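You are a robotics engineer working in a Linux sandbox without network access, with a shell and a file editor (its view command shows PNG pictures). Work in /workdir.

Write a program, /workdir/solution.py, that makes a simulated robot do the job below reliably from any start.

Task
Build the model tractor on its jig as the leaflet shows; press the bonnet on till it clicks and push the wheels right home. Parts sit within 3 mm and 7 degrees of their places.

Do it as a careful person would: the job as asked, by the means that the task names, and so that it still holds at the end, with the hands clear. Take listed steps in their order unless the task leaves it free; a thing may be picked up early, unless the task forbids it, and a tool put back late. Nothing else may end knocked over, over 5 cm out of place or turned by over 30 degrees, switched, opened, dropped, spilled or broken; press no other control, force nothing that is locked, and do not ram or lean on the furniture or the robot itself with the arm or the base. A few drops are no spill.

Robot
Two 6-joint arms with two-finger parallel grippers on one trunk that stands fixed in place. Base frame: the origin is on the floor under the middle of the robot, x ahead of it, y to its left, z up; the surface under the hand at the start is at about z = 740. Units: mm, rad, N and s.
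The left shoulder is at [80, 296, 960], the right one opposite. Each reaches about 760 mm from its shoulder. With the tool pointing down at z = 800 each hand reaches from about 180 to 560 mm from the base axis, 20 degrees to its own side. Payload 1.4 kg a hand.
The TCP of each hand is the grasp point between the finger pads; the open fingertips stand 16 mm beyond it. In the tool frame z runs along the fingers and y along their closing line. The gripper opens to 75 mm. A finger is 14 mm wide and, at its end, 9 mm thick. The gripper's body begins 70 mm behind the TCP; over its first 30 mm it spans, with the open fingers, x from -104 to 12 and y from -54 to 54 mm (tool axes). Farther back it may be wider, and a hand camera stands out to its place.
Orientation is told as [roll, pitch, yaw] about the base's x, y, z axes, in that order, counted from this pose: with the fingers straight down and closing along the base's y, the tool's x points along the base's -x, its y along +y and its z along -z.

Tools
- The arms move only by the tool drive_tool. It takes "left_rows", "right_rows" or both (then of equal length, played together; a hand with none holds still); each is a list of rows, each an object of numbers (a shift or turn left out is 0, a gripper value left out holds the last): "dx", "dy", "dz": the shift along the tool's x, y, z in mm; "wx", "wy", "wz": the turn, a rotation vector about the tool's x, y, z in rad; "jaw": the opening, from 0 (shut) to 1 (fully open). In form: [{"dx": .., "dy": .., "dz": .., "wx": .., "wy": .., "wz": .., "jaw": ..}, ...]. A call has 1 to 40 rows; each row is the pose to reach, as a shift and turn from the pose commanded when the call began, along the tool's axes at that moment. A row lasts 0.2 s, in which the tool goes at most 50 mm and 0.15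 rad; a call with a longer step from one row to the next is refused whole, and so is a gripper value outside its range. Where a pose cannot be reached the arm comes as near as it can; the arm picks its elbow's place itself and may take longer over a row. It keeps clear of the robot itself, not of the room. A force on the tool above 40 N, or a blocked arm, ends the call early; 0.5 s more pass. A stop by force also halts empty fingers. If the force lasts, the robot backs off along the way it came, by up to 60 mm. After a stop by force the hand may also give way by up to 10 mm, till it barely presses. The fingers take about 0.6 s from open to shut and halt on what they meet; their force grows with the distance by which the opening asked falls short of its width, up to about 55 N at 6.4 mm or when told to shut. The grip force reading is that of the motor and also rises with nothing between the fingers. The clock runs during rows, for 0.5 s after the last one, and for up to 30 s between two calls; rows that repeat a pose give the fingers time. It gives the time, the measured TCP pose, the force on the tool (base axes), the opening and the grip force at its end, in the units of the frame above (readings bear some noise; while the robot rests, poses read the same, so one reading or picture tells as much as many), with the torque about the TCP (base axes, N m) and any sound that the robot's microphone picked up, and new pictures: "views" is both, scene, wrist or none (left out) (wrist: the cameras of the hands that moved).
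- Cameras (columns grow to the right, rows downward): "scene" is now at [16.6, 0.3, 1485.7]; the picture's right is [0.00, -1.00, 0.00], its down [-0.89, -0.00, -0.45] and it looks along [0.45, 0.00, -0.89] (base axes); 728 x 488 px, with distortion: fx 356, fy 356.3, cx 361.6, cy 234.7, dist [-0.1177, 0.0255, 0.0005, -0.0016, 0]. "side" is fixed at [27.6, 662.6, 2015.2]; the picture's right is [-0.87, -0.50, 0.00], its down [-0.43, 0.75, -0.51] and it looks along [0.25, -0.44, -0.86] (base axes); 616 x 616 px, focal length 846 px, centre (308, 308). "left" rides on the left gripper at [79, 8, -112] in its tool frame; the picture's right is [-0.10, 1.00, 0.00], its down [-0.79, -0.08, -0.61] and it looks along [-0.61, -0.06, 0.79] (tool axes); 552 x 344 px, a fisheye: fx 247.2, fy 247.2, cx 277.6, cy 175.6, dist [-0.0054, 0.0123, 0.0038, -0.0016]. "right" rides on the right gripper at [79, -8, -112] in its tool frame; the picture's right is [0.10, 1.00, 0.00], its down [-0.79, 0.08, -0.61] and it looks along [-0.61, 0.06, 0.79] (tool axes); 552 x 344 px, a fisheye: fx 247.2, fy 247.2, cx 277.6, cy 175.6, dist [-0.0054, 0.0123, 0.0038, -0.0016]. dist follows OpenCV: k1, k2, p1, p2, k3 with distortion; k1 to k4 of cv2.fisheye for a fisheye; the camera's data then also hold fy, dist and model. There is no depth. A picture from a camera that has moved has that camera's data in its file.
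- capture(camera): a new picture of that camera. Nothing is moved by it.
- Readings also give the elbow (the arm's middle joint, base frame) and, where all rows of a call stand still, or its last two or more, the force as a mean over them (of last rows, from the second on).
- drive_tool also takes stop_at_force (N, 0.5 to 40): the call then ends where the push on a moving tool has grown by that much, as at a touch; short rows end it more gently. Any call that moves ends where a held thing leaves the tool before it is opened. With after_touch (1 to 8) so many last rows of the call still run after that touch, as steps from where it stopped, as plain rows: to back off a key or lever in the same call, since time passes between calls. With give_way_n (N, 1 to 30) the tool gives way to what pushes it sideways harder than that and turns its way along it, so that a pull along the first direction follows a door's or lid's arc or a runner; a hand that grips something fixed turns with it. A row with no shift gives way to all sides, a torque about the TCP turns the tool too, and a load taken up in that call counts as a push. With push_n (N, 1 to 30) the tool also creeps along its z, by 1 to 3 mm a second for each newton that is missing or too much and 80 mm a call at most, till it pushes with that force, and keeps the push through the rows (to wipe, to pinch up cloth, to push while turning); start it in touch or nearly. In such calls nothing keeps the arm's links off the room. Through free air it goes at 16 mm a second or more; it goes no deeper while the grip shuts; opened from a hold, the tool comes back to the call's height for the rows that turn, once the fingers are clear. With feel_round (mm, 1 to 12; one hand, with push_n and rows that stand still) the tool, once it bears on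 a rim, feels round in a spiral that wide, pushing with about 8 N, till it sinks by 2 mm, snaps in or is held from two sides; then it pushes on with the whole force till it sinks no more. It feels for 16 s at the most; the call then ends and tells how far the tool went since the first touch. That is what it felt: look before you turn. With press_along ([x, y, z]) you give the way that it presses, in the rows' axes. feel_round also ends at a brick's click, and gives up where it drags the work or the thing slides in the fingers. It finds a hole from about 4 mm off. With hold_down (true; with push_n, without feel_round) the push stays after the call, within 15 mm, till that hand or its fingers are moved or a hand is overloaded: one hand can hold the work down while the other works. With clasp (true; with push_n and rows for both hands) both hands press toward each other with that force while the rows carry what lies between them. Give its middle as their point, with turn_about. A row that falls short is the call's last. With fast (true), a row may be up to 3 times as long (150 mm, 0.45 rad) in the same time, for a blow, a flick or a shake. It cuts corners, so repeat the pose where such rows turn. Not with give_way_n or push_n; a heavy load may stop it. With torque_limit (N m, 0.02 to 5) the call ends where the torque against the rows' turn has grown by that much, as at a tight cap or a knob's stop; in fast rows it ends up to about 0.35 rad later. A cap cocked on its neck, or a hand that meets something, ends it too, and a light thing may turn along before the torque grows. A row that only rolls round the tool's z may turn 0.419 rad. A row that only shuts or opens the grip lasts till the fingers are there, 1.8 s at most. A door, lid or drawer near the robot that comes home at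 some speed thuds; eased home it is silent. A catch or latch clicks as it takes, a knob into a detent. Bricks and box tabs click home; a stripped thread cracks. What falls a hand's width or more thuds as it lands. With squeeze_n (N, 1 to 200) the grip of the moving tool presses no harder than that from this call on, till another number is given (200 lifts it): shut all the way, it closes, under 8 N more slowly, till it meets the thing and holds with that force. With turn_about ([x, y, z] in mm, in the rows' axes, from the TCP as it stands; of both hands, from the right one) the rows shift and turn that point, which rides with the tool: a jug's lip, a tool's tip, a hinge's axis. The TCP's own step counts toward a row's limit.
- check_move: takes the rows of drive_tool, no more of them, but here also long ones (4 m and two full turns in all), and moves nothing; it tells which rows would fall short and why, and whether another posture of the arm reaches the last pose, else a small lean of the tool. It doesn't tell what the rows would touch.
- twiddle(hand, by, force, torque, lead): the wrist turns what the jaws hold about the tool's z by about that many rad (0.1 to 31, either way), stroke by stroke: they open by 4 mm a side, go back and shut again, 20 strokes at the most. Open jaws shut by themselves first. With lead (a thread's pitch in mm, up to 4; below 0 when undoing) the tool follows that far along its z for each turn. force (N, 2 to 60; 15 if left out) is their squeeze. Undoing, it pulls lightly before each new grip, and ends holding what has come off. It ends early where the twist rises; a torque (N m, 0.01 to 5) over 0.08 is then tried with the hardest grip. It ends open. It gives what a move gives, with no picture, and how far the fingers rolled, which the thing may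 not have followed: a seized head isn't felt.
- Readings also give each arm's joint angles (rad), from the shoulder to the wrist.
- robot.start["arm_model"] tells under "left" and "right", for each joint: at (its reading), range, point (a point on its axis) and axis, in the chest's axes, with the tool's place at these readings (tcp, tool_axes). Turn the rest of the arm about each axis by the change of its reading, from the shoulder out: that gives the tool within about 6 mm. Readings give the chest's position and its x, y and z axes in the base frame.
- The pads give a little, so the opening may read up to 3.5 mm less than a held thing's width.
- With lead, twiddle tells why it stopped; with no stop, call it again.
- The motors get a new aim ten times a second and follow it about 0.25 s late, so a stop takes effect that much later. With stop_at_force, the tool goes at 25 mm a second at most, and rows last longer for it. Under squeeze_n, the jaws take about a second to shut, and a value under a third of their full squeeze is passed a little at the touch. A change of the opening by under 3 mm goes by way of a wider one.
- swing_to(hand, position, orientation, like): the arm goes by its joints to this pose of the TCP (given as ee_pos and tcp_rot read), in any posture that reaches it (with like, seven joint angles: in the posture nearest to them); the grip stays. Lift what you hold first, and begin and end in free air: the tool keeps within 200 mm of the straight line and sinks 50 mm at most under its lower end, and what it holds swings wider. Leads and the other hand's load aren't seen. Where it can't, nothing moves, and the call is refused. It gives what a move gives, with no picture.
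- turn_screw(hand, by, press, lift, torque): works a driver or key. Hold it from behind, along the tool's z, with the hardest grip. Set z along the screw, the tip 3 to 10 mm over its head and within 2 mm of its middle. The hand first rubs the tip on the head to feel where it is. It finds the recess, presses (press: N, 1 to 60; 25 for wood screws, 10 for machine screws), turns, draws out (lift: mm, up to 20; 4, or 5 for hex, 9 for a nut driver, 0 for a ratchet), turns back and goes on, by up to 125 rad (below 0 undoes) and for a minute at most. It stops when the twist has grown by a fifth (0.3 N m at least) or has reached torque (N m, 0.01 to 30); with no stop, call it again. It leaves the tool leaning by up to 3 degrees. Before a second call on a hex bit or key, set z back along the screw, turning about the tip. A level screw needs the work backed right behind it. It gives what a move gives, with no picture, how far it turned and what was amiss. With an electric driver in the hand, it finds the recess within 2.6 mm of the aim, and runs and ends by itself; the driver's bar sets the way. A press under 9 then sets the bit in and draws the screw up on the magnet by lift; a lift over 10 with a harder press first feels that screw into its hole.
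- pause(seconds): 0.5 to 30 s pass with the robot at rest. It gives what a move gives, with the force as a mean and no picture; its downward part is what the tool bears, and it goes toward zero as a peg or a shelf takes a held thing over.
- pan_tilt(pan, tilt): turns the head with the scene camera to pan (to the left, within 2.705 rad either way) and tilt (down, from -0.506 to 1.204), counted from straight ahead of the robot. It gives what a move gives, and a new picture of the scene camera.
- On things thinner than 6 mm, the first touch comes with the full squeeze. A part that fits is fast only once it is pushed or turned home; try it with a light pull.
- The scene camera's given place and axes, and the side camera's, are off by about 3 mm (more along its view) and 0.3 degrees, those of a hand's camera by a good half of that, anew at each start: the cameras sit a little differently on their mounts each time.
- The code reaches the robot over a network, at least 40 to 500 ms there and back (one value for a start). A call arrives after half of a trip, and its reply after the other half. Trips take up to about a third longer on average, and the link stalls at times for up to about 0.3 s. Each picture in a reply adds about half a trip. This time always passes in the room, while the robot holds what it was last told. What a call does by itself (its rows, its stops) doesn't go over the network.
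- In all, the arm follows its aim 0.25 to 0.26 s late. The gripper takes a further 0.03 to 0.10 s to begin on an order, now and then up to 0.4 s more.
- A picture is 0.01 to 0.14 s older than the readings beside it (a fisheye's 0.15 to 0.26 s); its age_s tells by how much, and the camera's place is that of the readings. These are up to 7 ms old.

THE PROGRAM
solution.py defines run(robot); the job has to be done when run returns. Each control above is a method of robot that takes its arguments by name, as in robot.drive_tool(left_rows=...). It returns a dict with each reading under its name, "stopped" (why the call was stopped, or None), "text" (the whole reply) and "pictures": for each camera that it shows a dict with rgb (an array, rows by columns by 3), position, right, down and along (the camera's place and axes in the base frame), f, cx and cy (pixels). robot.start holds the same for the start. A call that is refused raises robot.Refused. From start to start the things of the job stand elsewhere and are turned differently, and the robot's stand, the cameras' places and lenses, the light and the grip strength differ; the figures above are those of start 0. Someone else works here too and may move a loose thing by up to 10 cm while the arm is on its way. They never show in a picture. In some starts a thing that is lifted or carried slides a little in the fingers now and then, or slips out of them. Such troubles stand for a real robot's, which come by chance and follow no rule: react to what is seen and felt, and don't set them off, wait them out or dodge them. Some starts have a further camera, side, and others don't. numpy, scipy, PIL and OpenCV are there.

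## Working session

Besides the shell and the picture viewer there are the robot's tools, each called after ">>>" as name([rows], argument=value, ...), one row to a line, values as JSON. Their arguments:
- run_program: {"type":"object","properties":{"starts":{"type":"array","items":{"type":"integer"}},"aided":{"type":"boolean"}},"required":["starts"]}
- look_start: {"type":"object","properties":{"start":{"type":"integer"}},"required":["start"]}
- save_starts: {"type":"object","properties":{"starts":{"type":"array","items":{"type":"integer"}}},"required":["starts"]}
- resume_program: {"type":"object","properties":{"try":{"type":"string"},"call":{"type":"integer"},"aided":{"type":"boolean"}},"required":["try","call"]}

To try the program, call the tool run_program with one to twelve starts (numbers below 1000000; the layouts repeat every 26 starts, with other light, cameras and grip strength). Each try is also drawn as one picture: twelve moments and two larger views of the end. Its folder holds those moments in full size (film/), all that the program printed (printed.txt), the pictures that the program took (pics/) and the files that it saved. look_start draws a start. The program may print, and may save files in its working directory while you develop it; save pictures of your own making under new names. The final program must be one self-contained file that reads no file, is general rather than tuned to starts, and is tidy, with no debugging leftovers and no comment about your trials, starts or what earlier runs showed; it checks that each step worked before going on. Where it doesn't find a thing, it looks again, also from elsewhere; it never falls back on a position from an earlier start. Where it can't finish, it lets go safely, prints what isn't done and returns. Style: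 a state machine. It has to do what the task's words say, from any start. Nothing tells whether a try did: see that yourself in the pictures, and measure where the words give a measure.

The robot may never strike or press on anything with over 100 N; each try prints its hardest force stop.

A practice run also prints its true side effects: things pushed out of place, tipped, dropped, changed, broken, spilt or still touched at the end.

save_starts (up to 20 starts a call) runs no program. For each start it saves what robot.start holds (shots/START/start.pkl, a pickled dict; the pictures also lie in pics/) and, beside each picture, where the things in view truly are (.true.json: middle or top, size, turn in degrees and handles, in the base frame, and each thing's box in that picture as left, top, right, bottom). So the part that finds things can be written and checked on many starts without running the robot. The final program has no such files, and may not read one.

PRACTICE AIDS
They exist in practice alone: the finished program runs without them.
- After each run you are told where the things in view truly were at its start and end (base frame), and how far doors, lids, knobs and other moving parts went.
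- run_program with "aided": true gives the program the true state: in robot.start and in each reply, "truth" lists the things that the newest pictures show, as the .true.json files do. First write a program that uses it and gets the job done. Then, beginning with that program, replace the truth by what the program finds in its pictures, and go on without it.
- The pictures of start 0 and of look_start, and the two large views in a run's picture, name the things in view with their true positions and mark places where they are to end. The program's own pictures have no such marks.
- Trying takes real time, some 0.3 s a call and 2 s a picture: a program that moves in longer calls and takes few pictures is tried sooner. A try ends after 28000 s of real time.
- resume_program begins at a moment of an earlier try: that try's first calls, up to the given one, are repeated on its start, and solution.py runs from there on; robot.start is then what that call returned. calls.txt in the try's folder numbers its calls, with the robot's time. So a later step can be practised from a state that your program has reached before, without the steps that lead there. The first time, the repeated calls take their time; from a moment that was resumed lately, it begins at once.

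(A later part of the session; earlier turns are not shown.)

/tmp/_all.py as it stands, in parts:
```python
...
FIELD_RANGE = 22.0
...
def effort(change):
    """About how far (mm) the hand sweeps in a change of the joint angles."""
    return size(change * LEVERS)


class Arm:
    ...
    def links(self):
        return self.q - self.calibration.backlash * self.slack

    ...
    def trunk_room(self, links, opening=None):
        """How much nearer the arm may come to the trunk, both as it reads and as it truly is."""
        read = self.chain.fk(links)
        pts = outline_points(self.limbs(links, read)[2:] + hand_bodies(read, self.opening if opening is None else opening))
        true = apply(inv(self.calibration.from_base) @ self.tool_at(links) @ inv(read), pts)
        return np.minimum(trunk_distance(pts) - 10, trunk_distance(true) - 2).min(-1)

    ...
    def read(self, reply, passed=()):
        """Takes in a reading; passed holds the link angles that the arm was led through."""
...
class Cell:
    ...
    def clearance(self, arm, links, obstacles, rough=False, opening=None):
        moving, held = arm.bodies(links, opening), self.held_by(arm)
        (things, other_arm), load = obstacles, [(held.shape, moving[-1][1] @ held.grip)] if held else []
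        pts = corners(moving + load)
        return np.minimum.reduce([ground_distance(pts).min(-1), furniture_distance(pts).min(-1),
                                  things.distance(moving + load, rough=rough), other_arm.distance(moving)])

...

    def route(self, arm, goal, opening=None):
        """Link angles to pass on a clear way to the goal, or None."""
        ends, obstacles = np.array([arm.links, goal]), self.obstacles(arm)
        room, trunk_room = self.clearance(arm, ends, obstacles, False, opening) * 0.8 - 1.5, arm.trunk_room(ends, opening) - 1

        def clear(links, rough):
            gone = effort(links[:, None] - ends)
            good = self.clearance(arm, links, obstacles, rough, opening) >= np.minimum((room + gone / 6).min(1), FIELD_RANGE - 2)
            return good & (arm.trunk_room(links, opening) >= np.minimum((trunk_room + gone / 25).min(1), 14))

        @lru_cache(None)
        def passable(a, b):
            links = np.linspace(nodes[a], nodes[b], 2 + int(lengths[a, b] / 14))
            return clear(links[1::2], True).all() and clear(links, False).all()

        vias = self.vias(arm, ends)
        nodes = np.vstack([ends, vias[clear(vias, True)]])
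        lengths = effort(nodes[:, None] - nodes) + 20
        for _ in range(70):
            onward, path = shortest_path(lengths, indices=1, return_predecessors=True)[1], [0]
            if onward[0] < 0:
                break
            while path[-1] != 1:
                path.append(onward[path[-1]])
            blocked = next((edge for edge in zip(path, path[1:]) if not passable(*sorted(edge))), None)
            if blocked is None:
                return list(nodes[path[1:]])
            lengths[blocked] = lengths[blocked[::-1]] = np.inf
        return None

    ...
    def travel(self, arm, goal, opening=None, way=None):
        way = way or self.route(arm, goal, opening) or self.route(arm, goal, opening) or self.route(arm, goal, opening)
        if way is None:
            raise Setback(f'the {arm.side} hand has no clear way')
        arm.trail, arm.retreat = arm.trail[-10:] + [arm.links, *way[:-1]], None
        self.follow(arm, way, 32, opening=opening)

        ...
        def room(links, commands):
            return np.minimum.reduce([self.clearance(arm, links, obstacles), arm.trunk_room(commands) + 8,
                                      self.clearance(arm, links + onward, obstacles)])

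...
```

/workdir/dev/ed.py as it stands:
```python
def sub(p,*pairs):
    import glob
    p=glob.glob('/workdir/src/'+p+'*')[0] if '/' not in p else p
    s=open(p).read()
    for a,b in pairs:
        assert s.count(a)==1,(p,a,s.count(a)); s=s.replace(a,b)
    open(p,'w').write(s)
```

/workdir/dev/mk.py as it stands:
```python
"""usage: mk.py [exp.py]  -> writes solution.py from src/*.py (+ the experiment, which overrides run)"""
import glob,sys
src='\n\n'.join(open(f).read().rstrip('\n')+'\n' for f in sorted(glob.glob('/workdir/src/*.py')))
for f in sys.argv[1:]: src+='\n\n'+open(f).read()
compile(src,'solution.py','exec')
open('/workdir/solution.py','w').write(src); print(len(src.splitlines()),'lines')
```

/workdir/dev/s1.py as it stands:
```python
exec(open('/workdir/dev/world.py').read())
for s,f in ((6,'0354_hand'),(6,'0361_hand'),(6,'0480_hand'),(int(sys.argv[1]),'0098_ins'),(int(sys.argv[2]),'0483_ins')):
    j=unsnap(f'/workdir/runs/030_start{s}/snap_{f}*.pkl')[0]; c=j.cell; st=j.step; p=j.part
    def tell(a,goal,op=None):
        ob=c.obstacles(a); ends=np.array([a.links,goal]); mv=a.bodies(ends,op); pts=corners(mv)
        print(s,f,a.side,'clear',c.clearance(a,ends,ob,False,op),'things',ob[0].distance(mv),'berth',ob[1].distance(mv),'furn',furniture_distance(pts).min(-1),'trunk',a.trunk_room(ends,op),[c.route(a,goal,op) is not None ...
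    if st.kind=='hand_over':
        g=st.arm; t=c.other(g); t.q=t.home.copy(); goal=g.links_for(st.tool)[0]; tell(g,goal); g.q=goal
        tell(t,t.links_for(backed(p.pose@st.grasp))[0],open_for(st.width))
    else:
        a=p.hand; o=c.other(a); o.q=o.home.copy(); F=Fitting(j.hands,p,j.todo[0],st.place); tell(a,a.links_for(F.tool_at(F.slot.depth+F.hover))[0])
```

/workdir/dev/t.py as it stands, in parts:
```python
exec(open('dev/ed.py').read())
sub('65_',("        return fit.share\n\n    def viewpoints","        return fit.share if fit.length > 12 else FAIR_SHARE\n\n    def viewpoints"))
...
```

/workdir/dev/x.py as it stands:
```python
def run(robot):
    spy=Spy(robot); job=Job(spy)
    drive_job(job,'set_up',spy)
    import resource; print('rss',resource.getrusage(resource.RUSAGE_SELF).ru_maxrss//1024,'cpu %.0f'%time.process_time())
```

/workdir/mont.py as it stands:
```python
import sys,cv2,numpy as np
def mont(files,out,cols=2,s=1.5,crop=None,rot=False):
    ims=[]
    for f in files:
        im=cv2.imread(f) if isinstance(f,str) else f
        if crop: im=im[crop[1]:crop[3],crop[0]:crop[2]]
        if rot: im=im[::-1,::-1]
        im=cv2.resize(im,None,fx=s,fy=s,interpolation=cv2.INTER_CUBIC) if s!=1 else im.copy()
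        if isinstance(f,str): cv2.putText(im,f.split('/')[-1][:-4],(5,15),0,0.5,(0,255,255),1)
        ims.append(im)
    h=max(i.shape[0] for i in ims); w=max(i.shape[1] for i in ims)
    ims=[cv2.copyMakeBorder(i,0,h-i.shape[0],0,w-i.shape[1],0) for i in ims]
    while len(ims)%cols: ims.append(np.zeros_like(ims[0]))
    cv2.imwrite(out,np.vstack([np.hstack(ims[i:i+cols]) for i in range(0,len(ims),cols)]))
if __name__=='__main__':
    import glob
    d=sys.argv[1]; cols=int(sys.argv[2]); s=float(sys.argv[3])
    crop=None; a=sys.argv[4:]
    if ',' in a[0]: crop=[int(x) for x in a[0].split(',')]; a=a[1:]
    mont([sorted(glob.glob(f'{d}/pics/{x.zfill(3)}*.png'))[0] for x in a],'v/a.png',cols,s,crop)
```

```bash
cd /workdir; cat > /tmp/e1.py <<'EOF'
exec(open('dev/ed.py').read())
sub('65_',
('''    def route(self, arm, goal, opening=None):
        """Link angles to pass on a clear way to the goal, or None."""''',
'''    def route(self, arm, goal, opening=None, caution=1.0):
        """Link angles to pass on a clear way to the goal, or None. Away from its ends the way needs more room."""'''),
('''            gone = effort(links[:, None] - ends)
            good = self.clearance(arm, links, obstacles, rough, opening) >= np.minimum((room + gone / 6).min(1), FIELD_RANGE - 2)
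            return good & (arm.trunk_room(links, opening) >= np.minimum((trunk_room + gone / 25).min(1), 14))''',
'''            gone, ample = caution * effort(links[:, None] - ends), (FIELD_RANGE - 2) * caution ** 0.5
            good = self.clearance(arm, links, obstacles, rough, opening) >= np.minimum((room + gone / 6).min(1), ample)
            return good & (arm.trunk_room(links, opening) >= np.minimum((trunk_room + gone / 25).min(1), 14))'''),
('''        way = way or self.route(arm, goal, opening) or self.route(arm, goal, opening) or self.route(arm, goal, opening)
''','''        for caution in (1, 1, 0.5, 0.3, 0.2):
            way = way or self.route(arm, goal, opening, caution)
'''))
EOF
python3 /tmp/e1.py; sed -i 's/\[c.route(a,goal,op) is not None for _ in range(3)\]/[c.route(a,goal,op,k) is not None for k in (1,1,0.5,0.3,0.2)]/' dev/s1.py; ls runs/030_start19/snap_0098* runs/030_start*/snap_0483*; cat dev/lib.py | head -20; OMP_NUM_THREADS=1 timeout 300 python3 dev/s1.py 19 19 2>&1 | tail
```

```text
runs/030_start18/snap_0483_choose.pkl
runs/030_start18/snap_0483_recover.pkl
runs/030_start19/snap_0098_insert.pkl
runs/030_start19/snap_0098_plan.pkl
runs/030_start19/snap_0098_recover.pkl
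runs/030_start3/snap_0483_insert.pkl
runs/030_start3/snap_0483_plan.pkl
runs/030_start6/snap_0483_recover.pkl
import glob, json, pickle, os, sys, time
_src = ''.join(open(f).read() + '\n\n' for f in sorted(glob.glob('/workdir/src/*.py')))
open('/tmp/_all.py','w').write(_src)
exec(compile(_src, '/tmp/_all.py', 'exec'))
sys.path.insert(0,'/workdir')
from mont import mont
norm=lambda v:float(np.linalg.norm(v))
np.set_printoptions(precision=2, suppress=True, linewidth=170)
def loadpic(f):
    f=f[:-4] if f.endswith('.png') else f
    d=json.load(open(f+'.json')); d['rgb']=cv2.imread(f+'.png')[:,:,::-1].copy()
    for k in ('position','right','down','along'): d[k]=np.array(d[k])
    return d
def campose(d):
    R=np.stack([d['right'],d['down'],d['along']],1); u,s,vt=np.linalg.svd(R)
    return pose(d['position'],u@vt)
def save(f,rgb): cv2.imwrite(f,np.clip(rgb,0,255).astype(np.uint8)[:,:,::-1] if rgb.ndim==3 else np.clip(rgb,0,255).astype(np.uint8))
def truths(s):
    th={}
    for f in glob.glob(f'/workdir/shots/{s}/pics/*.true.json'):
6 0361_hand left clear [22.   7.1] things [22.  18.9] berth [inf 7.1] furn [486.7 426.1] trunk [145.2 115.5] [False, True, True, True, True] [ 1.1  0.1  1.9  0.7  1.8 -1.3]
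6 0480_hand left clear [11.6 22. ] things [11.6 22. ] berth [inf inf] furn [104.4 344.2] trunk [247.9 139.6] [True, True, True, True, True] [0.4 0.3 1.6 1.2 0.8 1.7]
6 0480_hand right clear [22.   8.4] things [22.  21.7] berth [inf 8.4] furn [133.9 129. ] trunk [145.1  33.7] [False, True, True, True, True] [ 1.  -0.4  2.8 -0.5  2.1  1.4]
19 0098_ins left clear [22.   5.5] things [22.  12.5] berth [inf inf] furn [281.6 224.2] trunk [ 30.9 213.5] [False, False, True, True, True] [ 0.7  0.9  1.   1.1  1.4 -0.8]
Traceback (most recent call last):
  File "/workdir/dev/s1.py", line 3, in <module>
    j=unsnap(f'/workdir/runs/030_start{s}/snap_{f}*.pkl')[0]; c=j.cell; st=j.step; p=j.part
      ~~~~~~^^^^^^^^^^^^^^^^^^^^^^^^^^^^^^^^^^^^^^^^^^^^^
  File "hooks.py", line 52, in unsnap
IndexError: list index out of range
```

```bash
cd /workdir; python3 dev/mk.py dev/hooks.py dev/x.py; python3 -c "import ast;ast.parse(open('solution.py').read())"; wc solution.py; df -h . | tail -1; free -m
```

```text
2931 lines
  2931  17335 151135 solution.py
/dev/vda        252G  3.9G   78G   5% /
               total        used        free      shared  buff/cache   available
Mem:            3987         392        3347          13         478        3594
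Swap:              0           0           0
```

>>> run_program(starts=[3,6,10,18,19,23,24,25], aided=true)

```text
start 3: the program ran to its end; ended at 2399 s after 1154 calls; force stops 1, the hardest at 40 N; side effects: tr chassis tipped; tr stack on the floor; tr chassis was pushed out of place; picture: runs/032_start3/film.png
truly, at the start (base frame, mm): engine block middle [444.0, 208.0, 765.0], turned -52.0 degrees; radiator middle [499.0, 31.0, 770.0], turned -165.0 degrees; exhaust stack middle [425.0, 110.0, 776.0], turned -90.0 degrees; steering wheel middle [330.0, 334.0, 746.0], turned 123.0 degrees; tractor seat middle [288.0, 248.0, 769.0], turned 74.0 degrees; mudguard middle [569.0, 159.0, 758.0], turned 90.0 degrees; big rear wheel middle [290.0, -240.0, 791.0], turned -90.0 degrees; small front wheel middle [505.0, -185.0, 774.0], turned -90.0 degrees; mudguard middle [541.0, -367.0, 757.0], turned 3.0 degrees; big rear wheel middle [390.0, -300.0, 791.0], turned -90.0 degrees; small front wheel middle [505.0, -280.0, 774.0], turned -90.0 degrees; bonnet middle [360.0, 174.0, 766.0], turned -109.0 degrees
truly, at the end (base frame, mm): engine block middle [487.0, 33.0, 776.0], turned 120.0 degrees; radiator middle [511.0, -7.0, 782.0], turned -59.0 degrees; exhaust stack middle [194.0, 236.0, 6.0], turned -172.0 degrees; steering wheel middle [432.0, 110.0, 756.0], turned -115.0 degrees; tractor seat middle [286.0, 409.0, 754.0], turned 47.0 degrees; mudguard middle [390.0, 192.0, 759.0], turned 114.0 degrees; big rear wheel middle [378.0, 57.0, 792.0], turned -1.0 degrees; small front wheel middle [362.0, 135.0, 774.0], turned 44.0 degrees; mudguard middle [452.0, 186.0, 759.0], turned -40.0 degrees; big rear wheel middle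 [486.0, 161.0, 792.0], turned -91.0 degrees; small front wheel middle [459.0, 293.0, 746.0], turned -175.0 degrees; bonnet middle [505.0, 31.0, 766.0], turned 120.0 degrees
SKIP front wheel, left
not done: rear wheel, right; rear wheel, left
rss 324 cpu 359

start 6: the program ran to its end; ended at 1660 s after 790 calls; force stops 0; side effects: none; picture: runs/032_start6/film.png
truly, at the start (base frame, mm): engine block middle [544.0, 321.0, 765.0], turned 164.0 degrees; radiator middle [328.0, 121.0, 760.0], turned 39.0 degrees; exhaust stack middle [525.0, 260.0, 776.0], turned -90.0 degrees; steering wheel middle [549.0, 394.0, 756.0], turned -180.0 degrees; tractor seat middle [730.0, 347.0, 759.0], turned 9.0 degrees; mudguard middle [595.0, 167.0, 759.0], turned 6.0 degrees; big rear wheel middle [390.0, -90.0, 791.0], turned -90.0 degrees; small front wheel middle [605.0, -35.0, 774.0], turned -90.0 degrees; mudguard middle [376.0, 66.0, 759.0], turned -90.0 degrees; big rear wheel middle [490.0, -150.0, 791.0], turned -90.0 degrees; small front wheel middle [605.0, -130.0, 774.0], turned -90.0 degrees; bonnet middle [424.0, 273.0, 766.0], turned 28.0 degrees
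truly, at the end (base frame, mm): engine block middle [471.0, 140.0, 811.0], turned 90.0 degrees; radiator middle [470.0, 181.0, 816.0], turned -90.0 degrees; exhaust stack middle [471.0, 162.0, 870.0], turned 170.0 degrees; steering wheel middle [471.0, 84.0, 850.0], turned 152.0 degrees; tractor seat middle [471.0, 43.0, 833.0], turned -90.0 degrees; mudguard middle [434.0, 45.0, 829.0], turned 90.0 degrees; big rear wheel middle [424.0, 45.0, 800.0], turned -90.0 degrees; small front wheel middle [511.0, 170.0, 782.0], turned -90.0 degrees; mudguard middle [508.0, 45.0, 829.0], turned -90.0 degrees; big rear wheel middle [518.0, 45.0, 800.0], turned -90.0 degrees; small front wheel middle [430.0, 170.0, 782.0], turned -90.0 degrees; bonnet middle [470.0, 145.0, 838.0], turned -89.0 degrees
the tractor is built
rss 282 cpu 175

start 10: the program ran to its end; ended at 1312 s after 743 calls; force stops 0; side effects: none; picture: runs/032_start10/film.png
truly, at the start (base frame, mm): engine block middle [302.0, -41.0, 751.0], turned -71.0 degrees; radiator middle [315.0, 181.0, 760.0], turned -32.0 degrees; exhaust stack middle [525.0, 110.0, 776.0], turned -90.0 degrees; steering wheel middle [410.0, 327.0, 746.0], turned 25.0 degrees; tractor seat middle [494.0, 182.0, 769.0], turned -108.0 degrees; mudguard middle [568.0, -54.0, 759.0], turned -103.0 degrees; big rear wheel middle [390.0, -240.0, 791.0], turned -90.0 degrees; small front wheel middle [605.0, -185.0, 774.0], turned -90.0 degrees; mudguard middle [504.0, -200.0, 759.0], turned 166.0 degrees; big rear wheel middle [490.0, -300.0, 791.0], turned -90.0 degrees; small front wheel middle [605.0, -280.0, 774.0], turned -90.0 degrees; bonnet middle [410.0, 158.0, 766.0], turned -55.0 degrees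; tractor chassis middle [470.0, -50.0, 816.0], turned -90.0 degrees; tractor kit board middle [505.0, -50.0, 769.0], turned -90.0 degrees
truly, at the end (base frame, mm): engine block middle [470.0, -10.0, 811.0], turned 90.0 degrees; radiator middle [470.0, 31.0, 816.0], turned 90.0 degrees; exhaust stack middle [469.0, 12.0, 870.0], turned -56.0 degrees; steering wheel middle [470.0, -66.0, 850.0], turned -90.0 degrees; tractor seat middle [471.0, -107.0, 833.0], turned -89.0 degrees; mudguard middle [434.0, -106.0, 829.0], turned 90.0 degrees; big rear wheel middle [423.0, -106.0, 800.0], turned -90.0 degrees; small front wheel middle [511.0, 20.0, 782.0], turned -90.0 degrees; mudguard middle [507.0, -105.0, 829.0], turned -90.0 degrees; big rear wheel middle [518.0, -105.0, 800.0], turned -89.0 degrees; small front wheel middle [429.0, 19.0, 782.0], turned -89.0 degrees; bonnet middle [470.0, -5.0, 838.0], turned -90.0 degrees
the radiator is not right home
the tractor is built
rss 317 cpu 177

start 18: the program ran to its end; ended at 1726 s after 813 calls; force stops 0; side effects: none; picture: runs/032_start18/film.png
truly, at the start (base frame, mm): engine block middle [396.0, 139.0, 765.0], turned 112.0 degrees; radiator middle [381.0, 222.0, 760.0], turned 138.0 degrees; exhaust stack middle [575.0, 210.0, 776.0], turned -90.0 degrees; steering wheel middle [565.0, 327.0, 756.0], turned 83.0 degrees; tractor seat middle [489.0, 351.0, 769.0], turned -26.0 degrees; mudguard middle [683.0, 255.0, 759.0], turned -73.0 degrees; big rear wheel middle [440.0, -140.0, 791.0], turned -90.0 degrees; small front wheel middle [655.0, -85.0, 774.0], turned -90.0 degrees; mudguard middle [408.0, 32.0, 759.0], turned 122.0 degrees; big rear wheel middle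 [540.0, -200.0, 791.0], turned -90.0 degrees; small front wheel middle [655.0, -180.0, 774.0], turned -90.0 degrees; bonnet middle [505.0, 256.0, 766.0], turned -90.0 degrees
truly, at the end (base frame, mm): engine block middle [521.0, 90.0, 811.0], turned 90.0 degrees; radiator middle [520.0, 131.0, 816.0], turned 90.0 degrees; exhaust stack middle [520.0, 113.0, 870.0], turned -92.0 degrees; steering wheel middle [521.0, 34.0, 850.0], turned 30.0 degrees; tractor seat middle [521.0, -6.0, 833.0], turned -90.0 degrees; mudguard middle [485.0, -5.0, 829.0], turned 90.0 degrees; big rear wheel middle [474.0, -5.0, 800.0], turned -90.0 degrees; small front wheel middle [480.0, 120.0, 782.0], turned -90.0 degrees; mudguard middle [558.0, -5.0, 829.0], turned -90.0 degrees; big rear wheel middle [568.0, -4.0, 800.0], turned -90.0 degrees; small front wheel middle [655.0, -180.0, 774.0], turned -93.0 degrees; bonnet middle [521.0, 95.0, 838.0], turned -90.0 degrees
SKIP front wheel, right
the tractor is built
rss 311 cpu 182

start 19: the program ran to its end; ended at 1351 s after 734 calls; force stops 0; side effects: none; picture: runs/032_start19/film.png
truly, at the start (base frame, mm): engine block middle [299.0, 189.0, 765.0], turned 159.0 degrees; radiator middle [333.0, 20.0, 770.0], turned -16.0 degrees; exhaust stack middle [475.0, 110.0, 776.0], turned -90.0 degrees; steering wheel middle [513.0, 190.0, 756.0], turned 12.0 degrees; tractor seat middle [266.0, -11.0, 759.0], turned 146.0 degrees; mudguard middle [499.0, -222.0, 759.0], turned -155.0 degrees; big rear wheel middle [340.0, -240.0, 791.0], turned -90.0 degrees; small front wheel middle [555.0, -185.0, 774.0], turned -90.0 degrees; mudguard middle [539.0, 3.0, 759.0], turned -166.0 degrees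; big rear wheel middle [440.0, -300.0, 791.0], turned -90.0 degrees; small front wheel middle [555.0, -280.0, 774.0], turned -90.0 degrees; bonnet middle [405.0, 156.0, 766.0], turned -90.0 degrees; tractor chassis middle [420.0, -50.0, 816.0], turned -90.0 degrees; tractor kit board middle [455.0, -50.0, 769.0], turned -90.0 degrees
truly, at the end (base frame, mm): engine block middle [420.0, -10.0, 811.0], turned 90.0 degrees; radiator middle [420.0, 31.0, 816.0], turned -90.0 degrees; exhaust stack middle [421.0, 12.0, 870.0], turned -78.0 degrees; steering wheel middle [420.0, -66.0, 850.0], turned -105.0 degrees; tractor seat middle [421.0, -107.0, 833.0], turned -90.0 degrees; mudguard middle [384.0, -106.0, 829.0], turned 90.0 degrees; big rear wheel middle [374.0, -105.0, 800.0], turned -90.0 degrees; small front wheel middle [461.0, 20.0, 782.0], turned -90.0 degrees; mudguard middle [458.0, -105.0, 829.0], turned -90.0 degrees; big rear wheel middle [468.0, -105.0, 800.0], turned -90.0 degrees; small front wheel middle [379.0, 20.0, 782.0], turned 90.0 degrees; bonnet middle [420.0, -5.0, 838.0], turned -90.0 degrees; tractor chassis middle [421.0, -50.0, 816.0], turned -90.0 degrees
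the tractor is built
rss 317 cpu 188

start 23: the program ran to its end; ended at 1698 s after 865 calls; force stops 0; side effects: none; picture: runs/032_start23/film.png
truly, at the start (base frame, mm): engine block middle [552.0, 129.0, 765.0], turned -104.0 degrees; radiator middle [487.0, 156.0, 770.0], turned 110.0 degrees; exhaust stack middle [475.0, 60.0, 776.0], turned -90.0 degrees; steering wheel middle [436.0, 231.0, 746.0], turned 25.0 degrees; tractor seat middle [331.0, 195.0, 769.0], turned 25.0 degrees; mudguard middle [619.0, 22.0, 752.0], turned -53.0 degrees; big rear wheel middle [340.0, -290.0, 791.0], turned -90.0 degrees; small front wheel middle [555.0, -235.0, 774.0], turned -90.0 degrees; mudguard middle [556.0, -174.0, 759.0], turned 37.0 degrees; big rear wheel middle [440.0, -350.0, 791.0], turned -90.0 degrees; small front wheel middle [555.0, -330.0, 774.0], turned -90.0 degrees; bonnet middle [405.0, 106.0, 766.0], turned -90.0 degrees
truly, at the end (base frame, mm): engine block middle [420.0, -59.0, 811.0], turned -90.0 degrees; radiator middle [420.0, -18.0, 816.0], turned 90.0 degrees; exhaust stack middle [422.0, -38.0, 870.0], turned -79.0 degrees; steering wheel middle [421.0, -116.0, 850.0], turned 55.0 degrees; tractor seat middle [421.0, -156.0, 833.0], turned -90.0 degrees; mudguard middle [384.0, -155.0, 829.0], turned 90.0 degrees; big rear wheel middle [374.0, -154.0, 800.0], turned -90.0 degrees; small front wheel middle [380.0, -29.0, 782.0], turned -90.0 degrees; mudguard middle [457.0, -155.0, 829.0], turned -90.0 degrees; big rear wheel middle [468.0, -154.0, 800.0], turned -90.0 degrees; small front wheel middle [462.0, -29.0, 782.0], turned -90.0 degrees; bonnet middle [421.0, -54.0, 838.0], turned -90.0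 degrees; tractor chassis middle [421.0, -99.0, 816.0], turned -90.0 degrees
the tractor is built
rss 313 cpu 224

start 24: the program ran to its end; ended at 1568 s after 754 calls; force stops 0; side effects: none; picture: runs/032_start24/film.png
truly, at the start (base frame, mm): engine block middle [316.0, 138.0, 755.0], turned 88.0 degrees; radiator middle [350.0, 53.0, 770.0], turned 147.0 degrees; exhaust stack middle [525.0, 110.0, 776.0], turned -90.0 degrees; steering wheel middle [575.0, 257.0, 756.0], turned -10.0 degrees; tractor seat middle [320.0, 242.0, 753.0], turned 177.0 degrees; mudguard middle [566.0, -82.0, 759.0], turned -123.0 degrees; big rear wheel middle [390.0, -240.0, 791.0], turned -90.0 degrees; small front wheel middle [605.0, -185.0, 774.0], turned -90.0 degrees; mudguard middle [330.0, -123.0, 756.0], turned -22.0 degrees; big rear wheel middle [490.0, -300.0, 791.0], turned -90.0 degrees; small front wheel middle [605.0, -280.0, 774.0], turned -90.0 degrees; bonnet middle [455.0, 156.0, 766.0], turned -90.0 degrees; tractor chassis middle [470.0, -50.0, 816.0], turned -90.0 degrees; tractor kit board middle [505.0, -50.0, 769.0], turned -90.0 degrees
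truly, at the end (base frame, mm): engine block middle [471.0, -12.0, 811.0], turned 90.0 degrees; radiator middle [471.0, 29.0, 816.0], turned 90.0 degrees; exhaust stack middle [472.0, 10.0, 870.0], turned 34.0 degrees; steering wheel middle [471.0, -68.0, 850.0], turned -89.0 degrees; tractor seat middle [472.0, -108.0, 833.0], turned -90.0 degrees; mudguard middle [435.0, -107.0, 829.0], turned 90.0 degrees; big rear wheel middle [424.0, -107.0, 800.0], turned -89.0 degrees; small front wheel middle [511.0, 19.0, 782.0], turned 91.0 degrees; mudguard middle [508.0, -106.0, 829.0], turned -90.0 degrees; big rear wheel middle [519.0, -106.0, 800.0], turned -89.0 degrees; small front wheel middle [430.0, 18.0, 782.0], turned -89.0 degrees; bonnet middle [471.0, -7.0, 838.0], turned -90.0 degrees
the tractor is built
rss 317 cpu 174

start 25: the program ran to its end; ended at 915 s after 418 calls; force stops 0; side effects: tr chassis was pushed out of place; picture: runs/032_start25/film.png
truly, at the start (base frame, mm): engine block middle [403.0, 199.0, 765.0], turned -173.0 degrees; radiator middle [599.0, 342.0, 770.0], turned 125.0 degrees; exhaust stack middle [575.0, 210.0, 776.0], turned -90.0 degrees; steering wheel middle [548.0, 337.0, 756.0], turned -15.0 degrees; tractor seat middle [697.0, 204.0, 769.0], turned 178.0 degrees; mudguard middle [409.0, 18.0, 759.0], turned -169.0 degrees; big rear wheel middle [440.0, -140.0, 791.0], turned -90.0 degrees; small front wheel middle [655.0, -85.0, 774.0], turned -90.0 degrees; mudguard middle [522.0, 174.0, 759.0], turned -11.0 degrees; big rear wheel middle [540.0, -200.0, 791.0], turned -90.0 degrees; small front wheel middle [655.0, -180.0, 774.0], turned -90.0 degrees; bonnet middle [505.0,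 256.0, 766.0], turned -90.0 degrees
truly, at the end (base frame, mm): engine block middle [457.0, 278.0, 782.0], turned 93.0 degrees; radiator middle [455.0, 318.0, 790.0], turned 93.0 degrees; exhaust stack middle [575.0, 210.0, 776.0], turned -90.0 degrees; steering wheel middle [548.0, 337.0, 756.0], turned -15.0 degrees; tractor seat middle [697.0, 204.0, 769.0], turned 178.0 degrees; mudguard middle [409.0, 18.0, 759.0], turned -169.0 degrees; big rear wheel middle [440.0, -140.0, 791.0], turned -90.0 degrees; small front wheel middle [655.0, -85.0, 774.0], turned -90.0 degrees; mudguard middle [522.0, 174.0, 759.0], turned -11.0 degrees; big rear wheel middle [540.0, -200.0, 791.0], turned -90.0 degrees; small front wheel middle [655.0, -180.0, 774.0], turned -90.0 degrees; bonnet middle [456.0, 281.0, 809.0], turned -87.0 degrees; tractor chassis middle [459.0, 238.0, 784.0], turned -87.0 degrees
SKIP bonnet
not done: exhaust; seat; steering wheel; mudguard, right; mudguard, left; front wheel, right; front wheel, left; rear wheel, right; rear wheel, left
rss 318 cpu 149
```

```bash
cd /workdir; cat dev/sm.py; python3 dev/sm.py 032 | cut -c1-220
```

```text
import sys,glob,re,collections
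run=sys.argv[1]; starts=sys.argv[2:]
for d in sorted(glob.glob(f'/workdir/runs/{run}_start*'),key=lambda d:int(d.split('start')[-1])):
    s=d.split('start')[-1]
    if starts and s not in starts: continue
    L=open(d+'/log.txt').read().split('\n'); print('==',s); cur='';call=0; pecks=collections.OrderedDict(); said=collections.OrderedDict(); short=''
    for l in L:
        m=re.match(r'\[(\d+)\] (\w+) ?(.*)',l)
        if m: call,cur=m[1],m[3]
        if l.startswith('  peck') or l.startswith('  wiggle'): pecks[cur]=pecks.get(cur,0)+1
        if l.startswith('  SHORT'): short=' <'+re.sub(r'row \d+: ','',l[8:]).split(';')[0]+'>'
        if l.startswith('!!') or (l.startswith('   >>') and 'heard: snap' not in l and not re.match(r'   >> \d+ stops so far: \d+$',l)):
            t=re.sub(r'^   >> \d+','>>',l)[:130]+short; short=''; said.setdefault((cur,t),[]).append(call)
    print('  pecks',' '.join(''.join(w[:3] if i==0 else w[0] for i,w in enumerate(k.replace(',','').split()))+f':{v}' for k,v in pecks.items()))
    for (cur,t),c in said.items(): print('  ',c[0],f'x{len(c)}' if len(c)>1 else '',cur,'|',t)
== 3
  pecks rad:2 eng:18 bon:1 exh:2 sea:1 stew:1 mudr:1 mudl:2 frowr:2 frowl:1
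   107  engine | !! enter: the engine is not in the hand as it should be
   125  engine | !! enter: the engine does not go in
   404  steering wheel | >> stops so far: 1, the hardest at 40 N | stopped in row 1 (left hand): the force on the tool passed its limit at 40 N (the readin
   404  steering wheel | !! take: the left hand was stopped in row 1 (left hand): the force on the tool passed its limit at 40 N (the readings are from aft
   414  steering wheel | >> stops so far: 1, the hardest at 40 N
   474  mudguard, right | !! take: the right hand does not get to its place
   694  front wheel, left | !! insert: the left hand has no clear way
   712  front wheel, left | !! push_home: the chassis is not where it was
   732  front wheel, left | >> heard: thud, thud, thud | stops so far: 1, the hardest at 40 N
   732  front wheel, left | >> stops so far: 1, the hardest at 40 N
   732 x8 front wheel, left | !! insert: the chassis is not where it was
   864  front wheel, left | !! take: the left hand does not get to its place
   904  front wheel, left | !! SKIP front wheel, left
   934 x11 rear wheel, right | !! insert: the chassis is not where it was
   1152  rear wheel, right | !! not done: rear wheel, right; rear wheel, left
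   1152  rear wheel, right | !! rss 324 cpu 359
== 6
  pecks rad:1 eng:2 bon:6 exh:3 sea:1 stew:1 mudr:1 mudl:4 frowr:2 frowl:1 reawr:2 reawl:1
   786   | !! the tractor is built
   786   | !! rss 282 cpu 175
== 10
  pecks rad:2 eng:1 bon:1 exh:2 sea:1 stew:2 mudr:1 mudl:2 frowr:1 frowl:1 reawr:1 reawl:1
   88  radiator | !! the radiator is not right home
   261  seat | !! examine: the seat is not where it seemed to be
   612  front wheel, left | !! insert: the right hand has no clear way
   739   | !! the tractor is built
   739   | !! rss 317 cpu 177
== 18
  pecks rad:2 eng:2 bon:3 exh:2 sea:1 stew:1 mudr:3 mudl:5 frowl:2 reawr:2 reawl:5
   185  exhaust | !! examine: the exhaust is not where it seemed to be
   263  seat | !! insert: the seat is not in the hand as it should be
   275 x2 seat | !! put_down: the seat is not in the hand as it should be
   591 x5 front wheel, right | !! make_room: no grasp takes the front wheel to its place
   646  front wheel, right | !! SKIP front wheel, right
   809   | !! the tractor is built
   809   | !! rss 311 cpu 182
== 19
  pecks rad:2 eng:4 bon:1 exh:2 sea:1 stew:1 mudr:1 mudl:2 frowr:2 frowl:3 reawr:1 reawl:1
   437  mudguard, left | !! take: the left hand does not get to its place
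   529  front wheel, right | !! enter: the right hand is at the end of its reach
   730   | !! the tractor is built
   730   | !! rss 317 cpu 188
== 23
  pecks rad:1 eng:2 bon:2 exh:2 sea:1 stew:2 mudr:1 mudl:1 frowr:1 frowl:1 reawr:2 reawl:9
   38  radiator | !! examine: the radiator is not where it seemed to be
   310  steering wheel | !! enter: the steering wheel is not in the hand as it should be
   702  front wheel, left | !! insert: the right hand has no clear way
   861   | !! the tractor is built <the arm would meet the other arm>
   861   | !! rss 313 cpu 224
== 24
  pecks rad:1 eng:2 bon:3 exh:2 sea:4 stew:2 mudr:1 mudl:2 frowr:2 frowl:1 reawr:2 reawl:1
   452  mudguard, left | !! take: the mudguard is not in the hand as it should be
   750   | !! the tractor is built
   750   | !! rss 317 cpu 174
== 25
  pecks rad:2 eng:2 bon:2
   173  bonnet | !! push_home: the bonnet has missed its slot
   185  bonnet | !! insert: the chassis is not where it was
   197  bonnet | !! put_down: the bonnet is not where it seemed to be
   222 x8 bonnet | !! examine: the bonnet is not where it seemed to be
   360  bonnet | !! SKIP bonnet
   369 x5 exhaust | !! make_room: no grasp takes the exhaust to its place
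   416  exhaust | !! not done: exhaust; seat; steering wheel; mudguard, right; mudguard, left; front wheel, right; front wheel, left; rear wheel, ri
   416  exhaust | !! rss 318 cpu 149
```

```bash
cd /workdir; cat dev/lg.sh; bash dev/lg.sh 032 25 140 200 200; echo; bash dev/lg.sh 032 3 385 425 260; echo; bash dev/lg.sh 032 3 670 735 200
```

```text
#!/bin/bash
# lg.sh run start fromcall tocall
awk -v a=$3 -v b=$4 '/^\[[0-9]+\]/{c=substr($1,2)+0} c>=a&&c<=b' /workdir/runs/$1_start$2/log.txt | grep -v "^holder\|^mount\|truth ch\|board \[" | sed 's/pics\///; s/\.png//; s/  */ /g' | cut -c1-${5:-150}
[144] take bonnet
 refit (0.2 0.4 -0.1|-0.8 -0.3 -0.4) 0.74 187 171_left
 reach [-1.8 0.9 -1.3] [0.1 0.2 0.1]
 reach [-0.4 0.2 -0.4] [-0. 0.2 -0. ]
 width 35.8 of 36.2 (0.3 -0.2 -0.1|0.2 0.1 -0.0)
 grip (0.2 -1.1 -0.4|-0.9 0.0 0.0) [56.3 55.5 54.8 56.3] 182 180_left
 plan 0.0 insert/left
[155] insert bonnet
 grip (0.1 -1.5 1.1|1.1 -0.6 0.1) [66.4 66.7 66. 66.8] 323 187_right
[161] enter bonnet
 hover [-1.6 1.7 18.0|0.3 -0.5 -0.2] 0.70 bias [-1.8 1.5 -0.7] [ 0. 0.1 -0.3] base 0.60 (0.4 -0.2 0.2|-0.1 0.0 -0.1) 2
 peck [0. 0. 0.] -0.9 [ 0.6 0.2 -0. ] [0.6 0.2 13.1|-0.2 0.1 -0.1] 0.69 0.60 195_right
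 wiggle -12.9 [-0.1 2.9 -0. ] 0.64 0.59 (-0.5 -0.1 0.1|-0.1 -0.0 0.0)
[173] push_home bonnet
 >> 175 heard: snap
 leaning 0.44 0.44 (2.3 0.4 1.1|0.2 -2.5 -0.1)
 pressed 14 [-0.1 4.1 -3.7|0.4 -0.2 0.3] 0.52 [2.7, -0.2, 12.6] base (-0.2 -0.0 0.1|-0.0 -0.0 -0.1) 204_right
!! push_home: the bonnet has missed its slot
[177] recover bonnet
 grip (-0.0 0.3 -0.5|0.1 0.0 -0.1) [60.7 59.2 57.4 59.5] 191 207_left
 plan 2.5 insert/left
[185] insert bonnet
 leaning 0.14 0.18 (-13.5 0.5 5.5|-0.1 11.7 -0.1)
!! insert: the chassis is not where it was
[191] recover bonnet
 grip (0.0 -0.0 0.0|-0.0 0.0 -0.0) [61.4 61.1 59.2 61.2] 185 220_left
 plan 5.0 insert/left
 plan 3.6 put_down/left insert/left
[197] put_down bonnet
 grip (0.0 -0.2 0.4|-0.1 -0.0 0.0) [67.4 66.8 66. 67. ] 181 229_left
 down (-4.3 -1.2 -41.0|0.6 0.2 0.2)
 leaves 26.0 0.0 [12.5 12.5 12.5 12.8 15.1 19. 22. 22. ]
 identify bonnet bonnet q0.90 e0.39 (-47.9 234.8 45.4|-15.7 166.2 42.3)
 identify bonnet bonnet q0.88 e0.33 (-50.2 231.8 49.9|-10.0 170.9 30.2)
 identify bonnet bonnet q0.88 e0.31 (-53.7 231.8 52.3|-0.2 -173.6 -28.5)
!! put_down: the bonnet is not where it seemed to be

[387] release seat
 leaves 26.0 0.0 [ 7.3 12.6 12.8 12.9 12.9 14. 17.3 21.8]
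 leaning 0.28 0.62 (10.6 0.2 4.7|-0.0 -12.6 -0.7)
 seating seat [-0.5 -1.0 -0.8|-3.6 0.2 -0.9] 0.74 198 435_right
[393] tick_off seat
[393] choose steering wheel
[398] examine steering wheel
 identify steering wheel steering wheel q0.91 e0.61 (-40.2 384.3 -9.7|-0.4 0.0 92.5)
 plan 0.2 take/left insert/left
[404] take steering wheel
 refit (-0.5 -0.6 0.3|-0.0 0.0 0.1) 0.52 275 449_left
 reach [ 3. -0.4 -3.9] [ 0.5 -0.9 0.1]
 reach [-0.6 0.6 -3.3] [0.5 0.2 0. ]
 reach [-1.1 -0.8 -3.1] [0.1 0.4 0. ]
 >> 414 stops so far: 1, the hardest at 40 N | stopped in row 1 (left hand): the force on the tool passed its limit at 40 N (the readings are from after the stop); the commanded pose is now the measured one
!! take: the left hand was stopped in row 1 (left hand): the force on the tool passed its limit at 40 N (the readings are from after the stop); the commanded pose is now the measured one
[414] recover steering wheel
 >> 416 stops so far: 1, the hardest at 40 N
[418] choose steering wheel
changed steering wheel
[421] examine steering wheel
 identify steering wheel steering wheel q0.94 e0.60 (-34.6 387.8 -9.8|-0.2 -0.0 93.6)
 plan 0.5 take/left insert/left

[670] tick_off front wheel, right
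[670] choose front wheel, left
[675] examine front wheel, left
 identify front wheel front wheel q0.64 e0.71 (135.4 -134.9 23.7|90.0 -0.4 -1.1)
 plan 5.0 take/left insert/left
 plan 5.0 take/left insert/left
[681] take front wheel, left
 refit (-0.0 -0.0 -0.1|-0.0 0.3 -0.0) 0.78 67 737_left
 reach [-0.8 -0.4 -4.1] [0.2 0.3 0.1]
 reach [ 1. -0.1 0.4] [-0. 0. -0.]
 width 12.3 of 11.9 (-0.8 0.1 0.6|-0.2 -0.1 -0.2)
 grip (0.5 1.4 -0.7|0.1 -0.5 -0.4) [60.2 59.8 48. 60.2] 78 745_left
 plan 3.2 insert/left
[694] insert front wheel, left
!! insert: the left hand has no clear way
[694] recover front wheel, left
 grip (0.0 0.4 -0.7|-0.2 -0.1 -0.1) [58.3 59.1 49. 58.6] 77 746_left
 plan 5.6 insert/left
 plan 5.6 insert/left
[698] insert front wheel, left
 leaning 0.49 0.48 (-0.4 -0.2 0.3|-0.1 0.6 0.6)
 grip (-0.3 -0.9 0.5|-0.7 0.1 0.3) [71.3 71.2 71.5 71.6] 136 755_right
[704] enter front wheel, left
 leaning 0.48 0.48 (0.5 -0.1 0.4|-0.0 -0.4 0.7)
 hover [-21.3 1.8 -2.2|0.7 0.1 0.4] 0.67 bias [-0. 1.6 -2.3] [0.7 0.1 0.3] base 0.48 (0.2 -0.1 0.1|0.0 0.1 0.6) 2
 leaning 0.49 0.49 (0.7 -0.3 0.4|-0.0 -0.3 0.5)
 peck [ 0. 0. -0.] -2.7 [-0. 0.6 -0.2] [-13.7 0.5 -0.3|-0.1 -0.3 -0.0] 0.65 0.49 763_right
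[712] push_home front wheel, left
 leaning 0.42 0.46 (-1.7 0.1 0.8|0.1 2.4 -0.4)
 pressed 3 [-2.3 0.4 1.8|-0.0 -0.4 -0.6] 0.61 [-6.1, 1.8, 1.5] base (0.4 0.2 0.1|0.1 0.2 -0.1) 767_right
 leaning 0.40 0.47 (-2.2 0.2 1.0|0.1 3.1 -0.3)
 pressed 5 [-1.0 0.4 2.4|0.1 -0.3 -0.3] 0.62 [-11.3, 2.1, 1.3] base (0.4 0.2 0.1|0.1 0.2 -0.1) 771_right
 leaning 0.09 0.13 (-8.9 -0.0 4.8|0.0 15.8 -0.1)
!! push_home: the chassis is not where it was
[724] recover front wheel, left
 grip (0.1 1.0 -1.5|-0.2 0.1 -0.0) [63.2 64.6 42.9 61.6] 65 778_left
 plan 6.1 insert/left
 plan 6.1 insert/left
[732] insert front wheel, left
 >> 734 heard: thud, thud, thud | stops so far: 1, the hardest at 40 N
 >> 736 stops so far: 1, the hardest at 40 N
 leaning 0.14 0.15 (1.7 -0.1 1.1|0.0 -4.0 0.3)
!! insert: the chassis is not where it was
```

```bash
cd /workdir; cat src/47_*; cat src/45_*; cat dev/e3.py
```

```text
# ----------------------------------------------------------------------------------------------
# The leaflet's steps
# ----------------------------------------------------------------------------------------------
def slot(name, place, depth, force=5.0, way_out=EZ, nose=0.0, on='chassis', clicks=False, covered=False):
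    """Where a part belongs on what carries it, how deep it goes in, the push for it, the way that it comes out,
    and how far its leading face lies from its origin."""
    return SimpleNamespace(name=name, kind=name.split(',')[0], place=place, depth=depth, force=force,
                           way_out=np.asarray(way_out, float), nose=nose, on=on, clicks=clicks, covered=covered)


SIDES = ((1, 'right'), (-1, 'left'))
SLOTS = [
    slot('radiator', pose((0, 80.9, 45.9)), 5.8, covered=True),
    slot('engine', pose((0, 39.8, 45.9)), 4.9, covered=True),
    slot('bonnet', pose((0, 44.8, 71.9)), 14, 14, clicks=True),
    slot('exhaust', pose((0, 17.1, 22.0)), 9.6, on='bonnet'),
    slot('seat', pose((0, -56, 63.7)), 9.0),
    slot('steering wheel', pose((0, -16, 93.9)), 11.3),
    *[slot(f'mudguard, {side}', spin(EZ, 90 - 90 * s, (28 * s, -55, 58.7)), 10.0) for s, side in SIDES],
    *[slot(f'front wheel, {side}', pose((40.2 * s, 70, 32)), 16.4, 3, s * EX, 6.5) for s, side in SIDES],
    *[slot(f'rear wheel, {side}', pose((47 * s, -55, 50)), 24.2, 3, s * EX, 10.9) for s, side in SIDES],
]
# ----------------------------------------------------------------------------------------------
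# Models (mm). The chassis lies in the board frame; each part has its axes as on the tractor.
# ----------------------------------------------------------------------------------------------
TABLE_Z, TABLE_FRONT, SIDE_WALL = -10.0, -174.0, -660.0
MIRROR_Y = np.diag([1.0, -1.0, 1.0, 1.0])

CHASSIS = Shape(
    box(pm(14.9), (10.2, 93.7), (38.4, 45.4), 'grey') + box(pm(14.8), (-75.6, 10.2), (38.4, 63.3), 'grey')
    + box(pm(14.85), (-0.6, 8.7), (63.3, 85.6), 'grey') + box(pm(33.7), pm(4.7, 70.05), (27.6, 37.4), 'grey')
    + pocket(0, 80.9, 12.9, 7.0, 1.5, (45.4, 51.5), 'grey') + pocket(0, 39.8, 12.1, 25.2, 1.5, (45.4, 50.6), 'grey')
    + pocket(0, -56, 7.8, 7.8, 1.6, (63.3, 72.6), 'grey') + box(pm(6.8), (-93.9, -75.6), (39.5, 42.7), 'black')
    + rod(2, (0, -16), 4.7, (63.3, 93.7), 'black', 12) + rod(2, (0, -16), 2.8, (93.7, 105.2), 'black', 12)
    + both_sides(box((14.8, 35.7), pm(11.6, -55), (41.7, 58.4), 'grey')
                 + pocket(28, -55, 2.45, 9.5, 2.2, (58.4, 68.6), 'grey')
                 + box((14.8, 31.8), (-42.6, -4.1), (41.5, 43.5), 'black')
                 + rod(0, (-55, 49.7), 3.5, (35.7, 60), 'steel', 12)
                 + rod(0, (70, 31.7), 2.4, (33.7, 50.1), 'steel', 12)), 2.5)
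JIG = Shape(box(pm(11.9), (94.7, 100.8), (0, 43.8), 'wood') + box(pm(14), (44.1, 58), (0, 38), 'wood')
            + box(pm(14), (-70, -50), (0, 38), 'wood')
            + both_sides(box((15.5, 20.9), (44.1, 58), (0, 43.7), 'wood')
                         + box((15.5, 20.9), (-1.8, 7.9), (0, 43.6), 'wood')
                         + box((8.1, 17.8), (-82.9, -76.6), (0, 47.8), 'wood')), 3)
HOLDERS = {'exhaust': [(55, 160, 0)], 'front wheel': [(135, -135, 24.2), (135, -230, 24.2)],
           'rear wheel': [(-80, -190, 41), (20, -250, 41)]}
FIXTURES = [(JIG, pose()), (Shape(rod(2, (0, 0), 7.7, (0, 7.6), 'wood', 12)), pose(HOLDERS['exhaust'][0]))]
FIXTURES += [(Shape(pocket(0, 0, *half, 4, (0, height), 'wood')), pose((x, y, 0)))
             for half, height, places in (((2.7, 9.8), 8, [(145, 110, 0), (145, 5, 0)]),
                                          ((7.5, 16), 5.5, HOLDERS['front wheel']),
                                          ((12, 27.5), 6, HOLDERS['rear wheel'])) for x, y, _ in places]


def bonnet_solids():
    roof = [(s * x, z) for x, z in ((18.1, 15.7), (15.4, 19.3), (9, 21.6), (3, 22.3)) for s in (-1, 1)]
    top = [(x, y, z) for x, z in roof for y in (-45.9, 42.3)] + [(x, 46.1, 9.9 + 0.37 * z) for x, z in roof]
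    top += [(x, y, 14.7) for x in pm(18.1) for y in (-45.9, 46.1)]
    return ([(np.array(top), 'red')] + both_sides(box((16.4, 18.1), (-45.9, 46.1), (0, 14.7), 'red'))
            + box(pm(16.4), (44.1, 46.1), (4.2, 14.7), 'red') + rod(2, (0, -28.8), 3.2, (21.5, 23.7), 'steel', 12)
            + rod(2, (0, 17.1), 6.4, (21.5, 31.6), 'black', 16) + rod(2, (0, 17.1), 3.3, (30, 31.62), 'hole', 12))


def steering_solids():
    a, b = np.arange(21) * np.pi / 10, (np.arange(6) + 0.5) * np.pi / 3
    r, z = 15.3 + 1.6 * np.cos(b), 9.7 + 1.6 * np.sin(b)
    spoke = box(pm(1.3), (-14.2, -6), (9, 10.4), 'steel')
    return (rod(2, (0, 0), 6.3, (0, 11.75), 'black', 16) + rod(2, (0, 0), 3.3, (-0.02, 11.77), 'hole', 12)
            + loft([np.stack([r * np.cos(t), r * np.sin(t), z], 1) for t in a], 'black')
            + [solid for k in (0, 120, 240) for solid in moved(spoke, spin(EZ, k))])


def mudguard_solids():
    def arc(radius):
        a = np.linspace(-0.7, 0.7, 9)
        return np.stack([radius * np.sin(a), radius * np.cos(a) - 9], 1)

    roof = [[(x, *p) for x in (-1.8, 16.6) for p in pair] for pair in zip(arc(47.3), arc(49.55))]
    return (box(pm(1.85), pm(8.85), (0, 10.4), 'red') + loft(roof, 'red')
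            + prism(0, [(-11.9, 10.4), (11.9, 10.4), *arc(48.5)], pm(1.75), 'red'))


def wheel_solids(radius, half, rim, boss, boss_half, bore):
    return (rod(0, (0, 0), radius, pm(half), 'black', 28) + rod(0, (0, 0), rim, pm(half + 0.2), 'cream', 24)
            + rod(0, (0, 0), boss, pm(boss_half), 'cream', 12) + rod(0, (0, 0), bore, pm(boss_half + 0.02), 'hole', 12))


SHAPES = {
    'chassis': CHASSIS,
    'radiator': Shape(box(pm(11.9), pm(5.85), (0, 39.4), 'black') + box(pm(10.4), pm(5.87), (7, 38), 'grille')),
    'engine': Shape(box(pm(10.9), pm(23.8), (0, 21.2), 'green') + box(pm(6.7), pm(21), (21.2, 30.2), 'steel')
                    + [solid for y in (-15, -5, 5, 15) for solid in rod(0, (y, 15), 2, pm(10.92), 'black', 8)]),
    'bonnet': Shape(bonnet_solids(), 2),
    'exhaust': Shape(rod(2, (0, 0), 2.75, (0, 9.7), 'black', 12) + rod(2, (0, 0), 5.8, (9.7, 33.4), 'steel', 16)
                     + rod(2, (0, 0), 2.35, (33.4, 51.7), 'black', 12), 1.2),
    'seat': Shape(box(pm(6.85), pm(6.85), (0, 15.3), 'black') + box(pm(13.55), (-12.3, 11.7), (15.3, 18.3), 'yellow')
                  + prism(0, [(-13.7, 18.3), (-9.4, 18.3), (-14.5, 36.5), (-9.4, 36.7)], pm(13.3), 'yellow')),
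    'steering wheel': Shape(steering_solids()),
    'mudguard': Shape(mudguard_solids()),
    'front wheel': Shape(wheel_solids(23.5, 5.75, 15.3, 7.3, 6.45, 3.1)),
    'rear wheel': Shape(wheel_solids(41.35, 10.05, 26.7, 7.5, 10.9, 4.1), 2.5),
}

FINGER_SOLIDS = loft([[(x, y, z) for x in (back, 5.9) for y in (inner, outer)] for z, back, inner, outer in (
    (14.5, -5.4, -0.1, 2.4), (2.4, -17, 0, 4.25), (-17.6, -34.2, 1.1, 8.9), (-34.6, -50, 2.2, 16.7),
    (-55.6, -76, 4.1, 24.5), (-64, -76, 4.1, 24.5))], 'robot')
PALM_SOLIDS = (box((-104, 8), pm(42), (-100, -63), 'robot') + rod(2, (-44, 0), 30, (-200, -100), 'robot', 8)
               + box((-102, -70), pm(30), (-114, -100), 'robot'))
FINGER = Shape(FINGER_SOLIDS + box((-102, -76), (4, 25), (-64, -54), 'robot'), 2.5)
PALM = Shape(PALM_SOLIDS)
FINGER_HULL = Shape([(np.vstack([FINGER.corners, box(pm(7), (0, 9), (-20, 16), '')[0][0]]), 'robot')])
PALM_HULL = Shape(PALM_SOLIDS + box((-10, 80), pm(13), (-127, -115), 'robot')
                  + moved(box(pm(12), pm(21), (-23, 1), 'robot'), spin(EY, -37.7, (79, 0, -112))))
LIMB = Shape([(46 * unit(box(pm(1), pm(1), pm(1), '')[0][0].tolist() + [*np.eye(3), *-np.eye(3)]), 'robot')])


def finger_poses(tool, opening):
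    finger = pose(np.multiply.outer(opening, EY / 2))
    return [tool @ finger, tool @ MIRROR_Y @ finger]
exec(open('/workdir/dev/world.py').read())
ims=[]
for f in sys.argv[2:]:
    job=unsnap(f'/workdir/runs/{sys.argv[1]}/snap_{f}*.pkl')[0]; c=job.cell; p=job.part; base=c.thing(job.todo[0].on)
    for v in c.views[-2:]:
        ims.append(closeup(v,job.fitting.nose(p.pose),60,[p.body,base.body],c.bodies(),px=420)); ims.append(closeup(v,job.fitting.nose(p.pose),60,[],c.bodies(),px=420))
out(ims,4)
```

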